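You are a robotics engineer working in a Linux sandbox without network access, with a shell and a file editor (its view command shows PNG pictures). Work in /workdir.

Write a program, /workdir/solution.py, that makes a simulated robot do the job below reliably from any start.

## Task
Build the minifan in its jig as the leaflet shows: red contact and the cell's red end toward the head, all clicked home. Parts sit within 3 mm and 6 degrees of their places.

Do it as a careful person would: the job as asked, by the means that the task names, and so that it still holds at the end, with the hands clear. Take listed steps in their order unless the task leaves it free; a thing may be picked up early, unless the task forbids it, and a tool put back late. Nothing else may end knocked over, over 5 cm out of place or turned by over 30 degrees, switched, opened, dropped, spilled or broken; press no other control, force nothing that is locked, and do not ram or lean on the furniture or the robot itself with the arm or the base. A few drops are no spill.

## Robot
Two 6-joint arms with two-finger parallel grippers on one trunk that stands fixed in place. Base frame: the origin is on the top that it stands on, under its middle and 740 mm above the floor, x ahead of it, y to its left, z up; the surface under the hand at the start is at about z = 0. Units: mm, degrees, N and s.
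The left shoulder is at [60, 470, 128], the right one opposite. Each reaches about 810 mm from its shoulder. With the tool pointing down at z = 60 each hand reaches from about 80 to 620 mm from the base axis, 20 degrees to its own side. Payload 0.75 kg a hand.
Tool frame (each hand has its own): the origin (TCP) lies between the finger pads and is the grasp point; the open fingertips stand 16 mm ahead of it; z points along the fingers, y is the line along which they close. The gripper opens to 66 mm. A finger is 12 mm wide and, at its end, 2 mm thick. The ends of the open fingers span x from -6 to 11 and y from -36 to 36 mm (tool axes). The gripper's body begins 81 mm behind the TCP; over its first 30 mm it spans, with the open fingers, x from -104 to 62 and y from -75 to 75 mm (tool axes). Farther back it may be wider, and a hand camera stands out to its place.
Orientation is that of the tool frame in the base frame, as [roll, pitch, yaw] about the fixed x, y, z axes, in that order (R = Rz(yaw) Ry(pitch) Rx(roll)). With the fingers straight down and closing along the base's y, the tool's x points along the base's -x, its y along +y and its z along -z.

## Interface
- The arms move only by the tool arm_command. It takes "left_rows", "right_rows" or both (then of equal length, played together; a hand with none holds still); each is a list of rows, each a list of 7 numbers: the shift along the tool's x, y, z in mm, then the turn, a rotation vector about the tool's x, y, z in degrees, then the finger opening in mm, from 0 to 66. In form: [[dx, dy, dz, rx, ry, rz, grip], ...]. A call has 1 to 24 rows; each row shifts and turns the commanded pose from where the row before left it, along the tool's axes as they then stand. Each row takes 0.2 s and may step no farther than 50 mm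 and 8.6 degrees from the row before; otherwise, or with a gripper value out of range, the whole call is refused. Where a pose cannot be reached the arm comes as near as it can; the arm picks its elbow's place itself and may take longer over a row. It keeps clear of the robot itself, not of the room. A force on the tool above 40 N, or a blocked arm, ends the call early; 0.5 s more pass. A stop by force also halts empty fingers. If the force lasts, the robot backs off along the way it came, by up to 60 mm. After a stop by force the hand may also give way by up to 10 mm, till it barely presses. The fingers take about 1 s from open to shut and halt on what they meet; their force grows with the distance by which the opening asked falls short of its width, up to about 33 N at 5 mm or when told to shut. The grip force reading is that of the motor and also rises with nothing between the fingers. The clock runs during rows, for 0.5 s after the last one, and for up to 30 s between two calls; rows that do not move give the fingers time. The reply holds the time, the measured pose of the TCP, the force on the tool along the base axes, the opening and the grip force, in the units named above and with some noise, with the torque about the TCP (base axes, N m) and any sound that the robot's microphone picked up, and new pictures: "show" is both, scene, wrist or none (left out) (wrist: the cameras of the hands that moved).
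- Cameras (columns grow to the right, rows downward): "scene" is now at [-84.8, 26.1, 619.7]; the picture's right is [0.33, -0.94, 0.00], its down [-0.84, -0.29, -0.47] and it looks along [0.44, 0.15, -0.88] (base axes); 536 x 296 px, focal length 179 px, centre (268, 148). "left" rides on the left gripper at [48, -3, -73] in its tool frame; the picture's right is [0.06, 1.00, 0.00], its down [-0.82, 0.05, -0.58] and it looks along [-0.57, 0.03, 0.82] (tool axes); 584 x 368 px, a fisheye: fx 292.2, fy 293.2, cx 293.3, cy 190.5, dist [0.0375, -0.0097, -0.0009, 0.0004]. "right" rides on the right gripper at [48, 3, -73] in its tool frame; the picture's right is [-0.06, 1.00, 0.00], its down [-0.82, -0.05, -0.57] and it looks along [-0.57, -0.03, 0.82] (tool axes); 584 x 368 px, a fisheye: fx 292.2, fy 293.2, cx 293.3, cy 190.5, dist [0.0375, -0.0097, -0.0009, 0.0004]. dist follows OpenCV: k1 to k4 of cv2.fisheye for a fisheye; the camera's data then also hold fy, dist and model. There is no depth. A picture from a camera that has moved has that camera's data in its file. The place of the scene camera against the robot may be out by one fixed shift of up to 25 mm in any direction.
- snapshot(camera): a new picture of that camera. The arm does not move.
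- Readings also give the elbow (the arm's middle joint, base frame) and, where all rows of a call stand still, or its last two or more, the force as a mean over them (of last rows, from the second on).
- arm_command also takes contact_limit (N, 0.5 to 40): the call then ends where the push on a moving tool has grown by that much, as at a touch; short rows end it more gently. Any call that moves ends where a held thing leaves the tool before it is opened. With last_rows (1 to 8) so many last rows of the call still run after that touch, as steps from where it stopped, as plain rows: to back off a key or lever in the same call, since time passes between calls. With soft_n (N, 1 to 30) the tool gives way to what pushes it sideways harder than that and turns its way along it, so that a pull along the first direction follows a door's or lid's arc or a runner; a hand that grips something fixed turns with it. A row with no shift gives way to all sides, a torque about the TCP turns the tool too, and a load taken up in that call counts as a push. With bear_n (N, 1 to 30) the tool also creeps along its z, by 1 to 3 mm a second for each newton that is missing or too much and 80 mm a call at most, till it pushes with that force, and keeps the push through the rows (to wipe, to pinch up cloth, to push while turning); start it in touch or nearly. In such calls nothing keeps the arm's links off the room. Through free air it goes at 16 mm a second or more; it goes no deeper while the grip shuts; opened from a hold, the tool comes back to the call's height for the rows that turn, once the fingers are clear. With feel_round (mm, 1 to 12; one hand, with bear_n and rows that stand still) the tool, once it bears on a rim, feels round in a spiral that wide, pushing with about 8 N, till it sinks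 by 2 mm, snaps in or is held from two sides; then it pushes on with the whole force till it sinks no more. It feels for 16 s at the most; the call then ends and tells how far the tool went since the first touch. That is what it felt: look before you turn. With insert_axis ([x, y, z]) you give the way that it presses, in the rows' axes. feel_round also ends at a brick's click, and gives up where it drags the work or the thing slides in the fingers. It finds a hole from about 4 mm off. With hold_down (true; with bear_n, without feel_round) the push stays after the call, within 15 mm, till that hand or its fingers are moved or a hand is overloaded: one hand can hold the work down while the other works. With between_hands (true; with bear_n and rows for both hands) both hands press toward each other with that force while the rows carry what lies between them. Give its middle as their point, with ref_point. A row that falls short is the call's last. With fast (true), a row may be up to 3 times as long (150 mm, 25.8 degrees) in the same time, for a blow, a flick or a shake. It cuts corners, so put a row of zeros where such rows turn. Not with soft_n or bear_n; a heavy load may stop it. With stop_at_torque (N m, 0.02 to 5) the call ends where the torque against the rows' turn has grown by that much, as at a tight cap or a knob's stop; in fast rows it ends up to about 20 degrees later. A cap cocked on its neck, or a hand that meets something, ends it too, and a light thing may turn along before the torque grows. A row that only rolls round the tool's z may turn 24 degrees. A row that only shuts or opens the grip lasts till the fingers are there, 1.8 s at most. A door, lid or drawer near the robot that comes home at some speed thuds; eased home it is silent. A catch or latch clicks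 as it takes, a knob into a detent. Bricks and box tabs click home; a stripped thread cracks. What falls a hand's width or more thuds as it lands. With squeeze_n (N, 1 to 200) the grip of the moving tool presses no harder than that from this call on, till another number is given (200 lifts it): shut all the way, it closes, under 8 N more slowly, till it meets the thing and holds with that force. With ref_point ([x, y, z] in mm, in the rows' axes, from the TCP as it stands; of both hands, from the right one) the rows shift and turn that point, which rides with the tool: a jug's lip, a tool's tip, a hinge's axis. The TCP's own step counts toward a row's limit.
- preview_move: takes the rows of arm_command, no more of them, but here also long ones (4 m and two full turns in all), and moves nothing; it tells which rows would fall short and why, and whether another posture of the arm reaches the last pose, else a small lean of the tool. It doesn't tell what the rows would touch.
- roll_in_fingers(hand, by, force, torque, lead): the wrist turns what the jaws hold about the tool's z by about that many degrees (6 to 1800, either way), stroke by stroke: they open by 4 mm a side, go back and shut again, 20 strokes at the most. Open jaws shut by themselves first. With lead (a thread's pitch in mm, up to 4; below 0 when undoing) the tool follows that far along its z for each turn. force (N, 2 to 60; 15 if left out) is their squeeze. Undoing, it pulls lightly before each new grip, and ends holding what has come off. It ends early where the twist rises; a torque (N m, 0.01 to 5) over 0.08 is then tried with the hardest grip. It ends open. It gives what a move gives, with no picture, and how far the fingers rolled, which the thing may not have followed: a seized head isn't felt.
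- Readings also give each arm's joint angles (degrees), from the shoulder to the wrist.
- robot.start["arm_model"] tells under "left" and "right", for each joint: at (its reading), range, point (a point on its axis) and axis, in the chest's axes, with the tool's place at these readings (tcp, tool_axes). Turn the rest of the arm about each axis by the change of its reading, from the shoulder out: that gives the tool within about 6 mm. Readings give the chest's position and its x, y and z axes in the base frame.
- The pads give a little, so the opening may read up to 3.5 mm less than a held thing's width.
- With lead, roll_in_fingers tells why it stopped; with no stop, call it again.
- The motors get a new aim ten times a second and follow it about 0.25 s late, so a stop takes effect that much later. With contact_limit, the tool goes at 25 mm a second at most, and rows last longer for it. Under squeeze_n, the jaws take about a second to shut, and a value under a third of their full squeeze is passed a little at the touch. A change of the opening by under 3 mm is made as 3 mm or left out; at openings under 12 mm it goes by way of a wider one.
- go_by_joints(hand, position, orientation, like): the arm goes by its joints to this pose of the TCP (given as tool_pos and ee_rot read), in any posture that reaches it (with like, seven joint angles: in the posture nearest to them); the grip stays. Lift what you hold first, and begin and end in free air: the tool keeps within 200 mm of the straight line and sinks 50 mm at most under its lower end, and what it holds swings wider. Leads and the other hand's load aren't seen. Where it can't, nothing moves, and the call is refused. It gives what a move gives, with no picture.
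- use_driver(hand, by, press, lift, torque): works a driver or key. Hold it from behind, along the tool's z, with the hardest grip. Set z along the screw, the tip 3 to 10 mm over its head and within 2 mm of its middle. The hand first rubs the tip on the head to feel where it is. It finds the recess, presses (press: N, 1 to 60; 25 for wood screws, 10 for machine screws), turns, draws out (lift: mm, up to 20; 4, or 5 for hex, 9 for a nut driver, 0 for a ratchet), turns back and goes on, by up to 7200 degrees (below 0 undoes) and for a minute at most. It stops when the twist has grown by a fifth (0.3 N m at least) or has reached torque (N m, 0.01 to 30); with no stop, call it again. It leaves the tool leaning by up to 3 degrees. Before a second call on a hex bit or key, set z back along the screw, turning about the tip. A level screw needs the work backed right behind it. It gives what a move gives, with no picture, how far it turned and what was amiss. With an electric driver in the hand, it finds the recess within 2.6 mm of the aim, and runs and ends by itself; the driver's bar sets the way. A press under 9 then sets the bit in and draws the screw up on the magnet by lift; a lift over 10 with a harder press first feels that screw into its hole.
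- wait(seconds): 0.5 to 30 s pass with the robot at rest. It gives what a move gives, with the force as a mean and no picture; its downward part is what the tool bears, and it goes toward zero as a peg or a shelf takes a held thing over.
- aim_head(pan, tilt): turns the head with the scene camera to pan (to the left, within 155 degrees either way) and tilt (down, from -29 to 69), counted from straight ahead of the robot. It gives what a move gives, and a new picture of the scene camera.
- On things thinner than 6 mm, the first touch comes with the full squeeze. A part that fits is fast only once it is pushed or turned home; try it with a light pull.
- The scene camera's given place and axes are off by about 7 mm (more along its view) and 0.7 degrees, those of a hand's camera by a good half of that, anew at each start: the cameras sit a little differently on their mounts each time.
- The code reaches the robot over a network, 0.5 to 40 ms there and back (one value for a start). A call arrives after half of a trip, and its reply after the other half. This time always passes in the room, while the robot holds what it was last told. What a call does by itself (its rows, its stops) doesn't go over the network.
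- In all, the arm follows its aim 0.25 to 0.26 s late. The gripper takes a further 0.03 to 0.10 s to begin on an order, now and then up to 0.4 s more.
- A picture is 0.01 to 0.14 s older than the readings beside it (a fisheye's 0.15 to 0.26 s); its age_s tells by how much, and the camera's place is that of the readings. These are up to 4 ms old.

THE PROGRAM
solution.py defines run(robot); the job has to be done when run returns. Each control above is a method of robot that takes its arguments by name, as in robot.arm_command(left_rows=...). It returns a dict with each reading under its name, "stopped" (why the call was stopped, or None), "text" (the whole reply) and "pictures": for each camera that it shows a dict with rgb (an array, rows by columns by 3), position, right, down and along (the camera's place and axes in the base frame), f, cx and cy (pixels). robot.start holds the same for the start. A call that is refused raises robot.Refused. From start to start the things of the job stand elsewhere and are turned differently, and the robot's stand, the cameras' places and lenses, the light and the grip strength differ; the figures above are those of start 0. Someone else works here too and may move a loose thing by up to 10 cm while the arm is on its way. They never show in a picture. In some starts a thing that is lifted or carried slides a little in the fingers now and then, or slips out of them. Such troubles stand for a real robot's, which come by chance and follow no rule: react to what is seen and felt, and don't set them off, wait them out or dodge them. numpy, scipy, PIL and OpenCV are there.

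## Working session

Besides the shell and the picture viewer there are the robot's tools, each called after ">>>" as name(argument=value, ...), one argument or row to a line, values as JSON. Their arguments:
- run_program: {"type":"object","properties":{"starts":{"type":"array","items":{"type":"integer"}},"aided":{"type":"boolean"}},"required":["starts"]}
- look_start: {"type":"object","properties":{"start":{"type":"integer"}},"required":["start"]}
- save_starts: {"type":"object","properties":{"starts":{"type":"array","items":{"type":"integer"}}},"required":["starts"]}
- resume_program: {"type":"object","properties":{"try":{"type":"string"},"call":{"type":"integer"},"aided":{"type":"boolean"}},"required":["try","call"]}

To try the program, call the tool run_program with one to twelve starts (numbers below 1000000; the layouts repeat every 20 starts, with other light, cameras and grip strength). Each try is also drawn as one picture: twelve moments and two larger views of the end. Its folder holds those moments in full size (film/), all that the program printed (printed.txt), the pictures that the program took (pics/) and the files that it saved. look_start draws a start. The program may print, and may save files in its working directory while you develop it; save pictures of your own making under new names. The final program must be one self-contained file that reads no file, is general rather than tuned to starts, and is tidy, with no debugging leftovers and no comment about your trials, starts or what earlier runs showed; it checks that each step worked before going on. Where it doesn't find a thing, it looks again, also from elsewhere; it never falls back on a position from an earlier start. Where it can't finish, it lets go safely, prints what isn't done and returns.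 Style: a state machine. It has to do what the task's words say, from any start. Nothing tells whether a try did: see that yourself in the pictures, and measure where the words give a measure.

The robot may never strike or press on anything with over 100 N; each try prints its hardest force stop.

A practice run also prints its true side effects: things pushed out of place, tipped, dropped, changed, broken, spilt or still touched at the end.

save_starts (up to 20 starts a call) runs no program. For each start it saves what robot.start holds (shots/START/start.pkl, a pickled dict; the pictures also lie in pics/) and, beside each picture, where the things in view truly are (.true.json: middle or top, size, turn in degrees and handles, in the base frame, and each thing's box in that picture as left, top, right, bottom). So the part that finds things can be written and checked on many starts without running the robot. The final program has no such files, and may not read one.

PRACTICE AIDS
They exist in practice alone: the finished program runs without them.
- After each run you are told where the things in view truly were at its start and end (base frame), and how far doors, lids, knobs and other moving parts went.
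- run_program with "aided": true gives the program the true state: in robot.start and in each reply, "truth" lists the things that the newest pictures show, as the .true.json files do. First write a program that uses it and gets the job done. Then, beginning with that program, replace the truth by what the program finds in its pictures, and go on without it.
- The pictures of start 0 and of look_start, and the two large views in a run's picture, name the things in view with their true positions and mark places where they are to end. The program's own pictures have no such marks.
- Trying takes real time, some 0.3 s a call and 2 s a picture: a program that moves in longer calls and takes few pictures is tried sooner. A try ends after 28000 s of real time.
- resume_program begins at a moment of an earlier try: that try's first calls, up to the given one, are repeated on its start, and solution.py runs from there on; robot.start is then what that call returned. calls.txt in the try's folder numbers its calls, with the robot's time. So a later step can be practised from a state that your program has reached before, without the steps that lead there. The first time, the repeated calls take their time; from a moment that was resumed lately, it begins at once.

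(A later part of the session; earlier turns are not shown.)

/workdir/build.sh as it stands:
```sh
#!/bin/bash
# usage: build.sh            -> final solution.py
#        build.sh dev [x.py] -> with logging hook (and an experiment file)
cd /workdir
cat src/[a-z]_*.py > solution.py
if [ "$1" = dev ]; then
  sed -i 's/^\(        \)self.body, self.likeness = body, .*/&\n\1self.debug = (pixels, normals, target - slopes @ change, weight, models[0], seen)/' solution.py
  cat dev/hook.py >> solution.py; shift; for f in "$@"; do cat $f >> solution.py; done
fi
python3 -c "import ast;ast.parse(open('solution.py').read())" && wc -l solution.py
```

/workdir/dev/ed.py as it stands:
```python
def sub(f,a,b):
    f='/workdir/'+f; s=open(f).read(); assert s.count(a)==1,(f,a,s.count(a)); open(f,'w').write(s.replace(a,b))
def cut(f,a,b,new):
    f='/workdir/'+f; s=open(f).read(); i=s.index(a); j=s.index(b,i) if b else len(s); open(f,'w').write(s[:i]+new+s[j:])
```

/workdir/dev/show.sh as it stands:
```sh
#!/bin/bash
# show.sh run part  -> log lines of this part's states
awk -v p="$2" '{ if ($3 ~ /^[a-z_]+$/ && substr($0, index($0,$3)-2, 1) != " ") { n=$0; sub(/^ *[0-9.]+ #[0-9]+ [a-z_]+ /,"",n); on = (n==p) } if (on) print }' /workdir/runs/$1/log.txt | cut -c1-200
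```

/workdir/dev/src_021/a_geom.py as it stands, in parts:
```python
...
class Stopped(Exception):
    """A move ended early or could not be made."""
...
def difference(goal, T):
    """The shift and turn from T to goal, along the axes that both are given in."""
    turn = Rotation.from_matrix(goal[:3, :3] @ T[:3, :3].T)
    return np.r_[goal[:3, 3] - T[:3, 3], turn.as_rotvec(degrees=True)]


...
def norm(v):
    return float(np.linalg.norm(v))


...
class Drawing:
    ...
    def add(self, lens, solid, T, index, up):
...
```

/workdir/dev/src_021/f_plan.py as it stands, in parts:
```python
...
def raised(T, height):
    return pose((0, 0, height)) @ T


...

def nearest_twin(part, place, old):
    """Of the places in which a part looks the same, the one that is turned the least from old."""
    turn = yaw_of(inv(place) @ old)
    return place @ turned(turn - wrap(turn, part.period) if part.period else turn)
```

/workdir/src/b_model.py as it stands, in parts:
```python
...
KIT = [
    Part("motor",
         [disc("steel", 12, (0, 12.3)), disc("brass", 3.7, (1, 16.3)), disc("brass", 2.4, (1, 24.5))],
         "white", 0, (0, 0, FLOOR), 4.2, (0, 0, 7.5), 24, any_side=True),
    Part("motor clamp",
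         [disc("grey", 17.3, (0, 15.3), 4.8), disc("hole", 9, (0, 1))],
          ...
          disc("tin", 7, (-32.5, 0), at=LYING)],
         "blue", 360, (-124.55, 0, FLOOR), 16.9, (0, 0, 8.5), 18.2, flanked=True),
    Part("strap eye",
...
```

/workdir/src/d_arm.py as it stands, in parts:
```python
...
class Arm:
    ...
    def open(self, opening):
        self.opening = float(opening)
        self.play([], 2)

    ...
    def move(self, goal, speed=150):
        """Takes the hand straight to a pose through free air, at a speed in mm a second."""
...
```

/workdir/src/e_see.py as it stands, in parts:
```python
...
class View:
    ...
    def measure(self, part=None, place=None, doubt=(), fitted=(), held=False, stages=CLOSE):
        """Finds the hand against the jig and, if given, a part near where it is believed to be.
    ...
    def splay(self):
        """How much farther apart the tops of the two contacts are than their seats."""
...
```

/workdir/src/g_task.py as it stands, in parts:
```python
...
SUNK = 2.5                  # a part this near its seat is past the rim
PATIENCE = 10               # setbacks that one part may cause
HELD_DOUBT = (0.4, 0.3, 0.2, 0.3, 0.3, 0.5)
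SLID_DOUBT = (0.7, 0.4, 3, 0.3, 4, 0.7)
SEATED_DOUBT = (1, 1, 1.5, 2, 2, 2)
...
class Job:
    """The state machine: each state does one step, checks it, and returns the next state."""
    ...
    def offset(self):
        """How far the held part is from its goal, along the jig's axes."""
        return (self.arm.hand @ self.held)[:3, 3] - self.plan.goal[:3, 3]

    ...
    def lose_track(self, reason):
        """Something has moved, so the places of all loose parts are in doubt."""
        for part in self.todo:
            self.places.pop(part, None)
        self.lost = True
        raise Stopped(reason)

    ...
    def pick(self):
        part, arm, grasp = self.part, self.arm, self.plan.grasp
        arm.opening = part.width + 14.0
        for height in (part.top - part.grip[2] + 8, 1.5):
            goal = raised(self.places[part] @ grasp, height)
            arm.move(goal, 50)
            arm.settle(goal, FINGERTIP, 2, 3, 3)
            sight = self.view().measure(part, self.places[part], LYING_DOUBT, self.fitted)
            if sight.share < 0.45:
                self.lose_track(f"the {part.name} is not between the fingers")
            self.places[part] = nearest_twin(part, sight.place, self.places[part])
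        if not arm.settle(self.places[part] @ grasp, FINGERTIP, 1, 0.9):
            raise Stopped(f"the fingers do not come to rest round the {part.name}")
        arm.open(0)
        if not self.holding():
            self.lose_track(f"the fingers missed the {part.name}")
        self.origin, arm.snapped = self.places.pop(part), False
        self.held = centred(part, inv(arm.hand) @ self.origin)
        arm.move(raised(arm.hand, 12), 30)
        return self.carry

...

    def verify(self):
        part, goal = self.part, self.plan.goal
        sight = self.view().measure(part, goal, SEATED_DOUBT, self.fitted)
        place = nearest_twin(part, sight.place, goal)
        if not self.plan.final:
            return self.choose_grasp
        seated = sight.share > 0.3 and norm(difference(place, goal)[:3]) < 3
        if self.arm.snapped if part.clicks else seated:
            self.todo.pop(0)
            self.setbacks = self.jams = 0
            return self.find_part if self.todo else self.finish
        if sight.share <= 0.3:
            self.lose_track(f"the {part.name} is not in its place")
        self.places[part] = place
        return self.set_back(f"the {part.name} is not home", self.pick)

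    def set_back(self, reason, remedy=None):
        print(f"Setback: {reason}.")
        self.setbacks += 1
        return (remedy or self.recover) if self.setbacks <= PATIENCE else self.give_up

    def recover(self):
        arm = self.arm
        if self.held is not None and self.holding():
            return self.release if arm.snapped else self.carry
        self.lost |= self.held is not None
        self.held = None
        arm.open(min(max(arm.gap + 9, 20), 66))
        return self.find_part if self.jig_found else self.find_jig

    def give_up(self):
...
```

```bash
cd /workdir/dev; python3 - <<'E'
from ed import *
sub('src/b_model.py','(0, 0, 8.5), 18.2, flanked=True','(0, 0, 7.5), 18.2, flanked=True')
sub('src/g_task.py','''PATIENCE = 10               # setbacks that one part may cause
''','''SPLAYED = 2.1               # contacts whose tops are this much too far apart are not both upright
PATIENCE = 10               # setbacks that one part may cause
''')
sub('src/g_task.py','''        arm.opening = part.width + 14.0
''','''        in_fan = self.places[part][2, 3] > 1
        arm.opening = part.width + (10.0 if in_fan else 14.0)
''')
cut('src/g_task.py','    def verify(self):','    def set_back(','''    def verify(self):
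        part, goal, view = self.part, self.plan.goal, self.view()
        sight = view.measure(part, goal, SEATED_DOUBT, self.fitted)
        if not self.plan.final:
            return self.choose_grasp
        place, seen = nearest_twin(part, sight.place, goal), sight.share > 0.3
        if not (self.arm.snapped if part.clicks else seen and at_home(place, goal)):
            if not seen:
                self.lose_track(f"the {part.name} is not in its place")
            self.places[part] = place
            return self.set_back(f"the {part.name} is not home", self.pick)
        if part.flanked and view.splay() > SPLAYED:
            return self.set_back("a contact leans", self.pick)
        self.todo.pop(0)
        self.setbacks = self.jams = 0
        return self.find_part if self.todo else self.finish

''')
sub('src/g_task.py','''        self.lost |= self.held is not None
        self.held = None
        arm.open(min(max(arm.gap + 9, 20), 66))
        return self.find_part if self.jig_found else self.find_jig
''','''        fell_on_goal = self.held is not None and norm(self.offset[:2]) < 10
        self.lost |= self.held is not None
        self.held = None
        arm.open(min(max(arm.gap + 9, 20), 66))
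        if fell_on_goal:
            return self.look_below
        return self.find_part if self.jig_found else self.find_jig

    def look_below(self):
        """Gets ready to see whether a part that has slipped out has fallen into its place."""
        self.places[self.part], self.lost = self.plan.goal, False
        self.arm.opening = self.part.width + 9.0
        self.arm.move(raised(self.plan.goal @ self.plan.grasp, self.plan.mouth + 20), 50)
        return self.verify
''')
sub('src/f_plan.py','''def nearest_twin(part, place, old):''','''def at_home(place, seat):
    """Whether a place is within the job's limits of a seat; nothing can lie below its seat."""
    miss = difference(place, seat)
    return norm([*miss[:2], max(miss[2], 0)]) < 3 and norm(miss[3:]) < 6


def nearest_twin(part, place, old):''')
E
cat > exp6.py <<'E'
# each part is let go once just above its seat; a part that is not recovered ends the try
DONE=set()
_lo=Job.lower
def lower(self):
    if self.part not in DONE and self.plan.final:
        DONE.add(self.part)
        self.arm.open(self.part.width+3); self.arm.open(0)
        print('LET GO',self.part.name)
        raise Stopped("let go on purpose")
    return _lo(self)
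Job.lower=lower
_sb=Job.set_back
def set_back(self,reason,remedy=None):
    if 'purpose' in str(reason): return self.recover
    if self.setbacks>=4 and len(self.todo)>1 and self.held is None and remedy is None:
        print('SKIP',self.part.name); p=self.todo.pop(0); KIT.remove(p); self.places.pop(p,None); self.setbacks=0; return self.recover
    return _sb(self,reason,remedy)
Job.set_back=set_back
E
cd ..; ./build.sh dev dev/exp6.py
```

```text
1674 solution.py
```

>>> run_program(
  starts=[123,142,121],
  aided=true,
)

```text
start 123: the program ran to its end; ended at 1008 s after 932 calls; force stops 4, the hardest at 42 N; side effects: none; picture: runs/025_start123/film.png
truly, at the start (base frame, mm): small motor middle [360.0, 195.0, 34.0], turned -90.0 degrees; circuit board middle [275.0, 195.0, 29.0], turned -90.0 degrees; red contact plate middle [330.0, -50.0, 30.0], turned -90.0 degrees; black contact plate middle [330.0, -130.0, 30.0], turned -90.0 degrees; battery cell middle [445.0, -230.0, 30.0], turned -90.0 degrees; strap eye middle [310.0, -220.0, 28.0], turned -90.0 degrees; motor clamp middle [350.0, 275.0, 29.0], turned -90.0 degrees; fan rotor middle [463.0, 228.0, 29.0], turned -90.0 degrees; fan grille middle [453.0, 365.0, 40.0], turned -90.0 degrees; grille centre cap middle [335.0, 360.0, 27.0], turned -90.0 degrees; push button middle [270.0, 275.0, 27.0], turned -90.0 degrees; switch cover middle [470.0, -45.0, 31.0], turned -90.0 degrees; battery lid middle [447.0, -137.0, 31.0], turned -90.0 degrees; minifan shell middle [384.0, 75.0, 29.0], turned -90.0 degrees; minifan jig board middle [375.0, 75.0, 14.0], turned -90.0 degrees; minifan leaflet middle [640.0, 75.0, 133.0], turned -90.0 degrees
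truly, at the end (base frame, mm): circuit board middle [381.0, 80.0, 34.0], turned -91.0 degrees; red contact plate middle [359.0, 80.0, 32.0], turned -90.0 degrees; black contact plate middle [289.0, 81.0, 32.0], turned -90.0 degrees; battery cell middle [324.0, 80.0, 33.0], turned -90.0 degrees; strap eye middle [268.0, 80.0, 30.0], turned -90.0 degrees; motor clamp middle [449.0, 80.0, 31.0], turned -95.0 degrees; fan rotor middle [449.0, 78.0, 48.0], turned -90.0 degrees; fan grille middle [449.0, 80.0, 50.0], turned -90.0 degrees; grille centre cap middle [449.0, 80.0, 65.0], turned -87.0 degrees; push button middle [381.0, 80.0, 43.0], turned -94.0 degrees; switch cover middle [381.0, 81.0, 35.0], turned -90.0 degrees; battery lid middle [317.0, 80.0, 36.0], turned -87.0 degrees; folded yellow t-shirt middle [315.0, -472.0, 31.0], turned -89.0 degrees; folded yellow t-shirt middle [325.0, -468.0, 10.0], turned -91.0 degrees; minifan shell middle [386.0, 81.0, 29.0], turned -90.0 degrees; minifan jig board middle [377.0, 81.0, 14.0], turned -90.0 degrees
LET GO motor
LET GO motor clamp
Setback: the motor clamp does not go in.
Setback: the motor clamp does not go in.
Setback: the motor clamp does not go in.
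Setback: the motor clamp does not go in.
Setback: stopped in row 1 (left hand): the force on the tool passed its limit at 42 N (the readings are from after the stop); the commanded pose is now the measured one.
Setback: stopped in row 1 (left hand): the force on the tool passed its limit at 41 N (the readings are from after the stop); the commanded pose is now the measured one.
Setback: stopped in row 1 (left hand): the force on the tool passed its limit at 41 N (the readings are from after the stop); the commanded pose is now the measured one.
Setback: stopped in row 1 (left hand): the force on the tool passed its limit at 42 N (the readings are from after the stop); the commanded pose is now the measured one.
LET GO rotor
Setback: the rotor is not home.
LET GO grille
Setback: the grille is not home.
LET GO centre cap
Setback: the centre cap is not home.
LET GO circuit board
LET GO button
LET GO switch cover
LET GO red contact
LET GO black contact
LET GO cell
LET GO strap eye
LET GO battery lid
Setback: the battery lid is not home.
Setback: the battery lid is not home.
The minifan is built.

start 142: the program ran to its end; ended at 819 s after 760 calls; force stops 0; side effects: none; picture: runs/025_start142/film.png
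truly, at the start (base frame, mm): small motor middle [360.0, 145.0, 34.0], turned -90.0 degrees; circuit board middle [275.0, 145.0, 29.0], turned -90.0 degrees; red contact plate middle [330.0, -100.0, 30.0], turned -90.0 degrees; black contact plate middle [330.0, -180.0, 30.0], turned -90.0 degrees; battery cell middle [445.0, -280.0, 30.0], turned -90.0 degrees; strap eye middle [310.0, -270.0, 28.0], turned -90.0 degrees; motor clamp middle [350.0, 225.0, 29.0], turned -90.0 degrees; fan rotor middle [463.0, 178.0, 29.0], turned -90.0 degrees; fan grille middle [453.0, 315.0, 40.0], turned -90.0 degrees; grille centre cap middle [335.0, 310.0, 27.0], turned -90.0 degrees; push button middle [270.0, 225.0, 27.0], turned -90.0 degrees; switch cover middle [470.0, -95.0, 31.0], turned -90.0 degrees; battery lid middle [447.0, -187.0, 31.0], turned -90.0 degrees; minifan shell middle [384.0, 25.0, 29.0], turned -90.0 degrees; minifan jig board middle [375.0, 25.0, 14.0], turned -90.0 degrees; minifan leaflet middle [640.0, 25.0, 133.0], turned -90.0 degrees
truly, at the end (base frame, mm): red contact plate middle [357.0, 25.0, 32.0], turned -90.0 degrees; black contact plate middle [287.0, 25.0, 32.0], turned -90.0 degrees; battery cell middle [322.0, 26.0, 32.0], turned -90.0 degrees; strap eye middle [266.0, 26.0, 30.0], turned -90.0 degrees; motor clamp middle [447.0, 25.0, 31.0], turned -91.0 degrees; fan rotor middle [447.0, 23.0, 48.0], turned -91.0 degrees; fan grille middle [447.0, 25.0, 50.0], turned -90.0 degrees; grille centre cap middle [447.0, 25.0, 65.0], turned -91.0 degrees; push button middle [378.0, 25.0, 43.0], turned -68.0 degrees; switch cover middle [379.0, 25.0, 35.0], turned -90.0 degrees; battery lid middle [316.0, 26.0, 35.0], turned -90.0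 degrees; folded yellow t-shirt middle [315.0, -522.0, 31.0], turned -89.0 degrees; folded yellow t-shirt middle [325.0, -518.0, 10.0], turned -91.0 degrees
LET GO motor
LET GO motor clamp
Setback: the motor clamp is not home.
LET GO rotor
Setback: the rotor is not home.
LET GO grille
Setback: the grille is not home.
Setback: the centre cap is not where it was.
LET GO centre cap
Setback: the centre cap is not home.
LET GO circuit board
Setback: the circuit board does not go in.
Setback: the circuit board does not go in.
Setback: the circuit board does not go in.
Setback: the circuit board does not go in.
LET GO button
LET GO switch cover
LET GO red contact
LET GO black contact
LET GO cell
LET GO strap eye
LET GO battery lid
Setback: the battery lid is not home.
The minifan is built.

start 121: the program ran to its end; ended at 893 s after 796 calls; force stops 0; side effects: none; picture: runs/025_start121/film.png
truly, at the start (base frame, mm): small motor middle [360.0, 195.0, 34.0], turned -90.0 degrees; circuit board middle [275.0, 195.0, 29.0], turned -90.0 degrees; red contact plate middle [330.0, -50.0, 30.0], turned -90.0 degrees; black contact plate middle [330.0, -130.0, 30.0], turned -90.0 degrees; battery cell middle [445.0, -230.0, 30.0], turned -90.0 degrees; strap eye middle [310.0, -220.0, 28.0], turned -90.0 degrees; motor clamp middle [350.0, 275.0, 29.0], turned -90.0 degrees; fan rotor middle [463.0, 228.0, 29.0], turned -90.0 degrees; fan grille middle [453.0, 365.0, 40.0], turned -90.0 degrees; grille centre cap middle [335.0, 360.0, 27.0], turned -90.0 degrees; push button middle [270.0, 275.0, 27.0], turned -90.0 degrees; switch cover middle [470.0, -45.0, 31.0], turned -90.0 degrees; battery lid middle [447.0, -137.0, 31.0], turned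 -90.0 degrees; minifan shell middle [384.0, 75.0, 29.0], turned -90.0 degrees; minifan jig board middle [375.0, 75.0, 14.0], turned -90.0 degrees; minifan leaflet middle [640.0, 57.0, 133.0], turned -90.0 degrees
truly, at the end (base frame, mm): red contact plate middle [357.0, 76.0, 32.0], turned -90.0 degrees; black contact plate middle [288.0, 76.0, 32.0], turned -90.0 degrees; battery cell middle [323.0, 75.0, 33.0], turned -90.0 degrees; strap eye middle [267.0, 76.0, 30.0], turned -90.0 degrees; motor clamp middle [447.0, 76.0, 31.0], turned -143.0 degrees; fan rotor middle [447.0, 73.0, 48.0], turned -89.0 degrees; fan grille middle [447.0, 76.0, 50.0], turned -90.0 degrees; grille centre cap middle [447.0, 76.0, 65.0], turned -90.0 degrees; push button middle [379.0, 76.0, 43.0], turned -93.0 degrees; switch cover middle [379.0, 76.0, 35.0], turned -91.0 degrees; battery lid middle [316.0, 76.0, 35.0], turned -90.0 degrees; folded yellow t-shirt middle [315.0, -472.0, 31.0], turned -89.0 degrees; folded yellow t-shirt middle [325.0, -468.0, 10.0], turned -91.0 degrees; minifan shell middle [384.0, 76.0, 29.0], turned -90.0 degrees; minifan jig board middle [375.0, 75.0, 14.0], turned -90.0 degrees; yellow t-shirt middle [610.0, -466.0, 28.0], its own corners (two of the hem, then the upper outer ends) [[547.0, -448.0, 2.0], [576.0, -535.0, 2.0], [606.0, -562.0, 1.0], [566.0, -383.0, 1.0]], the middle of its top edge [710.0, -487.0, 2.0], 20% lying open
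LET GO motor
LET GO motor clamp
Setback: the motor clamp does not go in.
Setback: the motor clamp does not go in.
Setback: stopped in row 1 (left hand): the held thing left the tool; the commanded pose is now the measured one.
Setback: the motor clamp is not home.
Setback: the motor clamp does not go in.
LET GO rotor
Setback: the rotor is not home.
LET GO grille
Setback: the grille is not home.
LET GO centre cap
Setback: the centre cap is not home.
LET GO circuit board
LET GO button
Setback: the button does not go in.
Setback: the switch cover lies otherwise than it seemed.
LET GO switch cover
LET GO red contact
LET GO black contact
LET GO cell
LET GO strap eye
LET GO battery lid
Setback: the battery lid is not home.
The minifan is built.
```

```bash
cd /workdir; dev/show.sh 025_start123 "motor clamp" | sed 's/dhand \[[^]]*\]//' | grep -v "bear 3.0 0\|slid?" | cut -c1-190 | sed -n 14,150p
```

```text
  63.6 #45    see jig 1.00/31  motor clamp 0.95/249 d [ 0.27 -0.26 -0.01 -0.   -0.    0.24] at [-96.12 200.26  -0.03  -0.01  -0.     0.24] TRUE [-97 200] z0 
  64.5 #46    settle True 1 [ 0.47 -0.6  -1.12 -0.1   0.16  0.17] -> [ 0.45 -0.96  0.42 -0.09  0.07  0.08]
  67.0 #48    move left [-96.81 200.04  16.88] miss [-0.83  0.13 -0.29  0.09 -0.04 -0.35] q [ 27.   4. 123.  14.  48. 120.]
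  67.0 #48 carry motor clamp
  67.9 #49    move left [-95.95 199.9   66.  ] miss [ 0.8  -0.12  0.61  0.13  0.15  0.01] q [ 27.  -2. 119.  12.  57. 123.]
  70.0 #50    move left [ 0.01 -0.03 66.  ] miss [ 2.63 -0.19  4.61 -0.37 -0.5  -0.18] q [ 42.  34.  66.   7.  72. 143.]
  71.0 #51    move left [ 0.01 -0.03 30.21] miss [ 0.05  1.31  0.26 -0.36  0.11  0.11] q [ 42.  36.  69.   7.  67. 142.]
  71.0 #51 align motor clamp
  71.7 #52    see jig 0.85/2062  motor clamp 0.80/171 d [ 0.15 -0.14 -0.03  0.04  0.03 -0.05] at [-0.1  -1.11 24.52  0.45 -0.15  0.  ] TRUE [ 0 -1] z25 yaw0 
  72.9 #53    settle True 1 [ 0.1   1.11 -6.22 -0.45  0.15 -0.06] -> [-0.34 -0.48  1.45 -0.5  -0.13  0.08]
  73.7 #54    see jig 0.85/2136  motor clamp 0.82/182 d [-0.01 -0.03 -0.08 -0.07 -0.02 -0.05] at [ 0.5   0.9  16.16  0.49  0.13 -0.04] TRUE [1 1] z17 yaw0 ti
  76.3 #57    settle True 3 [-0.5  -0.9  -1.86 -0.49 -0.13 -0.01] -> [-0.52 -0.15  0.52 -0.09 -0.12 -0.02]
  76.3 #57 lower motor clamp
  78.6 #59 STOPPED let go on purpose
  78.6 #59 recover motor clamp
  78.6 #59 carry motor clamp
  79.5 #60    move left [ 0.18  0.48 66.  ] miss [-0.12  0.79  2.29  0.   -0.35  0.41] q [ 42.  35.  64.   7.  73. 142.]
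  80.5 #61    move left [-0.13  0.14 30.31] miss [-0.04  0.87 -3.    0.23  0.15  0.08] q [ 42.  35.  69.   7.  67. 142.]
  80.5 #61 align motor clamp
  81.2 #62    see jig 0.83/1904  motor clamp 0.59/122 d [ 0.6   0.51 -0.11 -0.07 -0.   -0.11] at [ 1.21 -1.12 27.64 -0.33 -0.24 -0.34] TRUE [ 0 -1] z17 yaw-8
  82.4 #63    settle True 1 [-1.21  1.12 -9.34  0.33  0.24  0.22] -> [-0.35  0.39 -1.35 -0.09 -0.2  -0.15]
  83.1 #64    see jig 0.85/2068  motor clamp 0.56/118 d [-0.24  0.41 -0.11 -0.09 -0.05 -0.15] at [ 0.11 -0.01 19.13  0.15  0.16  0.02] TRUE [-1  0] z9 yaw-8 
  85.1 #66    settle True 2 [-0.11  0.01 -4.83 -0.15 -0.16 -0.17] -> [-0.27 -0.1   0.55 -0.12  0.07  0.04]
  85.1 #66 lower motor clamp
  86.5 #68       bear 3.0 2 0.0 off [ 0.79 -0.73 10.6  -0.21 -0.37 -0.17] F [ 1.9 -0.5 12.1]
  88.0 #70       bear 3.0 2 0.0 off [ 0.82 -0.73 10.63 -0.34 -0.27  0.21] F [ 0.2  0.6 11.6]
  88.7 #71       bear 3.0 4 0.0 off [ 0.76 -0.84 10.68 -0.38 -0.51 -0.13] F [ 2.3 -2.1 10.9]
  89.5 #72       bear 3.0 6 0.0 off [ 0.73 -0.75 10.77 -0.4  -0.42 -0.25] F [-1.1  1.  10.8]
  90.2 #73       bear 3.0 8 0.0 off [ 0.5  -0.53 10.64 -0.3  -0.4  -0.26] F [ 3.6 -2.6 14.4]
  90.2 #73 back_out motor clamp
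  91.1 #74    move left [-0.5  -0.78 24.54] miss [ 0.16 -0.48  2.49 -0.26 -0.19  0.1 ] q [ 42.  36.  70.   7.  66. 142.]
  91.1 #74 align motor clamp
  91.9 #75    see jig 0.86/2130  motor clamp 0.51/103 d [-0.14  0.02 -0.13 -0.04 -0.04 -0.01] at [ 0.18  0.99 17.34  0.32  0.12  0.17] TRUE [-1  1] z8 yaw-8 
  94.5 #78    settle True 3 [-0.18 -0.99  0.96 -0.32 -0.12 -0.19] -> [-0.59  0.61 -0.15  0.18 -0.02 -0.39]
  95.3 #79    see jig 0.84/2023  motor clamp 0.58/111 d [ 0.18  0.02 -0.07 -0.02 -0.01  0.07] at [ 1.28 -0.91 18.66 -0.23 -0.11  0.53] TRUE [ 0 -1] z9 yaw-7 
  99.4 #84    settle True 5 [-1.28  0.91 -4.36  0.23  0.11 -0.46] -> [-0.1  -0.58  1.04 -0.16  0.05  0.23]
  99.4 #84 lower motor clamp
 101.0 #86       bear 3.0 2 0.0 off [ 1.3  -0.69 10.7  -0.52 -0.18  0.5 ] F [ 0.9  0.  11.3]
 101.7 #87       bear 3.0 4 0.0 off [ 1.19 -0.59 10.69 -0.52 -0.19  0.4 ] F [ 1.  -1.  11.2]
 102.4 #88       bear 3.0 6 0.0 off [ 1.09 -0.47 10.67 -0.38 -0.36  0.24] F [ 3.1 -1.6 13.1]
 103.2 #89       bear 3.0 8 0.0 off [ 1.08 -0.48 10.77 -0.38 -0.36  0.14] F [ 0.7 -0.9 12.9]
 103.2 #89 back_out motor clamp
 104.1 #90    move left [-1.34 -0.82 24.73] miss [-0.39 -1.29  3.5  -0.28 -0.23 -0.1 ] q [ 42.  36.  70.   7.  66. 142.]
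 104.1 #90 align motor clamp
 104.8 #91    see jig 0.86/2086  motor clamp 0.57/116 d [-0.11 -0.1  -0.17 -0.04 -0.04 -0.05] at [-0.35  1.08 16.19  0.3   0.15  0.22] TRUE [-2  1] z7 yaw-8 
 106.0 #92    settle True 1 [-0.45 -1.08  2.11 -0.3  -0.14 -0.27] -> [ 0.87  0.01  1.   -0.16 -0.3   0.08]
 106.8 #93    see jig 0.84/2071  motor clamp 0.56/114 d [-0.19 -0.02 -0.15 -0.03 -0.03 -0.02] at [-1.78 -0.26 17.57  0.06  0.15 -0.07] TRUE [-3  0] z8 yaw-8 
 117.8 #107    settle False 14 [ 0.98  0.26 -3.27 -0.06 -0.15  0.05] -> [ 0.25  1.07 -2.41  0.1   0.08  0.13]
 117.8 #107 lower motor clamp
 119.3 #109       bear 3.0 2 0.0 off [-0.67 -1.49 14.39 -0.28 -0.2   0.09] F [-2.7  0.4 16.6]
 120.0 #110       bear 3.0 4 0.0 off [-0.68 -1.69 14.28 -0.28 -0.2   0.09] F [-3.3  1.6 15.5]
 120.8 #111       bear 3.0 6 0.0 off [-0.64 -1.59 14.24 -0.2  -0.09 -0.04] F [-1.   0.  15.8]
 121.5 #112       bear 3.0 8 0.0 off [-0.77 -1.47 14.2  -0.11 -0.06 -0.04] F [ 0.  -2.2 18.6]
 121.5 #112 back_out motor clamp
 122.2 #113    move left [-0.24 -0.7  25.05] miss [ 0.06 -1.74  3.27 -0.37 -0.41 -0.55] q [ 42.  36.  70.   7.  66. 142.]
 122.2 #113 carry motor clamp
 123.4 #114    move left [-0.34  1.15 66.  ] miss [-0.28 -3.48 12.42 -1.01 -1.26 -0.39] q [ 42.  35.  65.   7.  74. 144.]
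 125.2 #115    move left [-140.24   69.3    66.  ] miss [ 2.04 -1.77  1.94 -0.13 -0.3  -0.67] q [ 49.   6. 109.   7.  56. 148.]
 126.1 #116    move left [-140.24   69.3    22.75] miss [ 0.87 -3.73  3.96 -0.26 -0.35 -0.42] q [ 48.  10. 113.   8.  48. 145.]
 126.1 #116 align motor clamp
 126.8 #117    see jig 0.90/410  motor clamp 0.45/102 d [ 0.02  0.15 -0.06  0.02 -0.   -0.01] at [-140.23   74.03   11.9     0.42    0.41    0.53] TRUE [-141
 128.7 #119    settle True 2 [ 0.23 -4.03 -1.9  -0.42 -0.41 -0.54] -> [-0.28  0.38  0.57  0.1   0.36  0.1 ]
 129.4 #120    see jig 0.90/500  motor clamp 0.46/104 d [ 0.1  -0.03 -0.06  0.04  0.01 -0.02] at [-139.4    69.76    9.44   -0.1    -0.31   -0.12] TRUE [-141
 140.1 #134    settle False 14 [-0.6   0.24 -3.44  0.1   0.31  0.1 ] -> [-1.44  1.09 -3.28  0.47  0.52  0.07]
 140.1 #134 lower motor clamp
 141.6 #136       bear 3.0 2 0.0 off [ 1.43 -1.09  9.28 -0.47 -0.53 -0.17] F [-1.3  3.5 27.1]
 142.3 #137       bear 3.0 4 0.0 off [ 1.43 -1.09  9.28 -0.47 -0.53 -0.17] F [-0.6  1.5 29.6]
 143.1 #138       bear 3.0 6 0.0 off [ 1.43 -1.09  9.28 -0.47 -0.52 -0.07] F [-0.8  1.9 29.8]
 143.8 #139       bear 3.0 8 0.0 off [ 1.43 -1.09  9.28 -0.47 -0.52 -0.07] F [-0.3  0.9 33.1]
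 143.8 #139 back_out motor clamp
 144.5 #140    move left [-139.56   69.18   16.87] miss [-0.57  1.05  1.86 -0.11 -0.    0.49] q [ 49.  11. 113.   8.  47. 144.]
 144.5 #140 align motor clamp
 145.2 #141    see jig 0.91/534  motor clamp 0.48/111 d [-0.03  0.02 -0.06  0.03  0.   -0.  ] at [-138.74   68.77    8.99    0.14    0.08   -0.48] TRUE [-140
 146.3 #142    settle True 1 [-0.46  1.23  1.01 -0.14 -0.08  0.48] -> [ 0.28  0.22  1.34 -0.25 -0.07  0.87]
 147.0 #143    see jig 0.91/488  motor clamp 0.46/104 d [-0.09 -0.02 -0.07  0.03  0.01 -0.01] at [-139.8    69.89    8.78    0.27    0.12   -0.82] TRUE [-141
 150.6 #147    !! stopped in row 1 (left hand): the force on the tool passed its limit at 42 N (the readings are from after the stop); the commanded pose is now the measured one {'stops so f
 150.6 #147 STOPPED stopped in row 1 (left hand): the force on the tool passed its limit at 42 N (the readings are from after the stop); the commanded pose is now the measured one
 150.6 #147 recover motor clamp
 150.6 #147 carry motor clamp
 151.7 #148    !! None {'stops so far': '1, the hardest at 42 N'}
 151.7 #148    move left [-139.5    67.95   66.  ] miss [ 3.95 -4.86 17.21 -1.78 -1.53 -0.18] q [ 48.   8. 110.   7.  55. 147.]
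 152.7 #149    !! None {'stops so far': '1, the hardest at 42 N'}
 152.7 #149    move left [-139.44   69.19   23.01] miss [ 3.34 -3.17  8.02 -0.89 -0.88 -0.4 ] q [ 48.  11. 113.   8.  48. 146.]
 152.7 #149 align motor clamp
 153.4 #150    !! None {'stops so far': '1, the hardest at 42 N'}
 153.4 #150    see jig 0.90/420  motor clamp 0.45/97 d [-0.02  0.06 -0.06  0.02 -0.01 -0.01] at [-142.59   73.14    8.79    0.86    0.91    0.43] TRUE [-144 
 154.4 #151    !! None {'stops so far': '1, the hardest at 42 N'}
 155.3 #152    !! None {'stops so far': '1, the hardest at 42 N'}
 155.3 #152    settle True 2 [ 3.39 -3.14  1.21 -0.86 -0.91 -0.44] -> [ 0.28 -0.06  1.26 -0.25 -0.09  0.21]
 156.0 #153    !! None {'stops so far': '1, the hardest at 42 N'}
 156.0 #153    see jig 0.90/471  motor clamp 0.47/104 d [ 0.04 -0.04 -0.07  0.04  0.01 -0.01] at [-138.55   70.56    8.83    0.29   -0.11   -0.26] TRUE [-140   70]
 157.1 #154    !! None {'stops so far': '1, the hardest at 42 N'}
 157.8 #155    !! None {'stops so far': '1, the hardest at 42 N'}
 158.6 #156    !! None {'stops so far': '1, the hardest at 42 N'}
 159.3 #157    !! None {'stops so far': '1, the hardest at 42 N'}
 160.0 #158    !! None {'stops so far': '1, the hardest at 42 N'}
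 160.8 #159    !! None {'stops so far': '1, the hardest at 42 N'}
 161.5 #160    !! None {'stops so far': '1, the hardest at 42 N'}
 162.2 #161    !! None {'stops so far': '1, the hardest at 42 N'}
 162.9 #162    !! None {'stops so far': '1, the hardest at 42 N'}
 163.7 #163    !! None {'stops so far': '1, the hardest at 42 N'}
 164.4 #164    !! None {'stops so far': '1, the hardest at 42 N'}
 165.2 #165    !! None {'stops so far': '1, the hardest at 42 N'}
 165.9 #166    !! None {'stops so far': '1, the hardest at 42 N'}
 166.6 #167    !! None {'stops so far': '1, the hardest at 42 N'}
 166.6 #167    settle False 14 [-0.65 -0.56 -2.83 -0.29  0.11  0.25] -> [-1.54  0.85 -3.18  0.46  0.41 -0.09]
 166.6 #167 lower motor clamp
 167.3 #168    !! None {'stops so far': '1, the hardest at 42 N'}
 168.1 #169    !! None {'stops so far': '1, the hardest at 42 N'}
 168.1 #169       bear 3.0 2 0.0 off [ 2.33 -0.86  9.18 -0.46 -0.41 -0.  ] F [-1.2  3.5 35.9]
 169.2 #170    !! stopped in row 1 (left hand): the force on the tool passed its limit at 41 N (the readings are from after the stop); the commanded pose is now the measured one {'stops so f
 169.2 #170 STOPPED stopped in row 1 (left hand): the force on the tool passed its limit at 41 N (the readings are from after the stop); the commanded pose is now the measured one
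 169.2 #170 recover motor clamp
 169.2 #170 carry motor clamp
 170.1 #171    !! None {'stops so far': '2, the hardest at 42 N'}
 170.1 #171    move left [-138.31   68.15   66.  ] miss [ 5.73 -5.16 21.46 -2.53 -2.03  1.18] q [ 48.   8. 109.   7.  56. 145.]
 171.0 #172    !! None {'stops so far': '2, the hardest at 42 N'}
 171.0 #172    move left [-139.46   69.16   23.13] miss [ 2.98 -3.36  8.11 -1.42 -0.74  0.56] q [ 49.  11. 113.   8.  49. 145.]
 171.0 #172 align motor clamp
 171.8 #173    !! None {'stops so far': '2, the hardest at 42 N'}
 171.8 #173    see jig 0.89/404  motor clamp 0.46/104 d [-0.06  0.07 -0.07  0.02  0.01 -0.02] at [-142.41   73.67    8.47    1.51    0.8    -0.53] TRUE [-144
 172.8 #174    !! None {'stops so far': '2, the hardest at 42 N'}
 173.6 #175    !! None {'stops so far': '2, the hardest at 42 N'}
 173.6 #175    settle True 2 [ 3.21 -3.67  1.53 -1.51 -0.8   0.51] -> [ 0.37 -0.07  0.96  0.01  0.09  0.06]
 174.3 #176    !! None {'stops so far': '2, the hardest at 42 N'}
 174.3 #176    see jig 0.90/504  motor clamp 0.46/104 d [ 0.01 -0.03 -0.06  0.04 -0.01 -0.01] at [-139.23   69.74    9.2    -0.03   -0.17   -0.05] TRUE [-140
 175.3 #177    !! None {'stops so far': '2, the hardest at 42 N'}
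 176.0 #178    !! None {'stops so far': '2, the hardest at 42 N'}
 176.8 #179    !! None {'stops so far': '2, the hardest at 42 N'}
 177.5 #180    !! None {'stops so far': '2, the hardest at 42 N'}
 178.2 #181    !! None {'stops so far': '2, the hardest at 42 N'}
 179.0 #182    !! None {'stops so far': '2, the hardest at 42 N'}
 179.7 #183    !! None {'stops so far': '2, the hardest at 42 N'}
 180.4 #184    !! None {'stops so far': '2, the hardest at 42 N'}
 181.2 #185    !! None {'stops so far': '2, the hardest at 42 N'}
 181.9 #186    !! None {'stops so far': '2, the hardest at 42 N'}
 182.6 #187    !! None {'stops so far': '2, the hardest at 42 N'}
```

```bash
cd /workdir; cat build.sh; wc -l src/*.py
```

```text
#!/bin/bash
# usage: build.sh            -> final solution.py
#        build.sh dev [x.py] -> with logging hook (and an experiment file)
cd /workdir
cat src/[a-z]_*.py > solution.py
if [ "$1" = dev ]; then
  sed -i 's/^\(        \)self.body, self.likeness = body, .*/&\n\1self.debug = (pixels, normals, target - slopes @ change, weight, models[0], seen)/' solution.py
  cat dev/hook.py >> solution.py; shift; for f in "$@"; do cat $f >> solution.py; done
fi
python3 -c "import ast;ast.parse(open('solution.py').read())" && wc -l solution.py
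  221 src/a_geom.py
  210 src/b_model.py
  157 src/c_align.py
  240 src/d_arm.py
  229 src/e_see.py
  163 src/f_plan.py
  339 src/g_task.py
 1559 total
```

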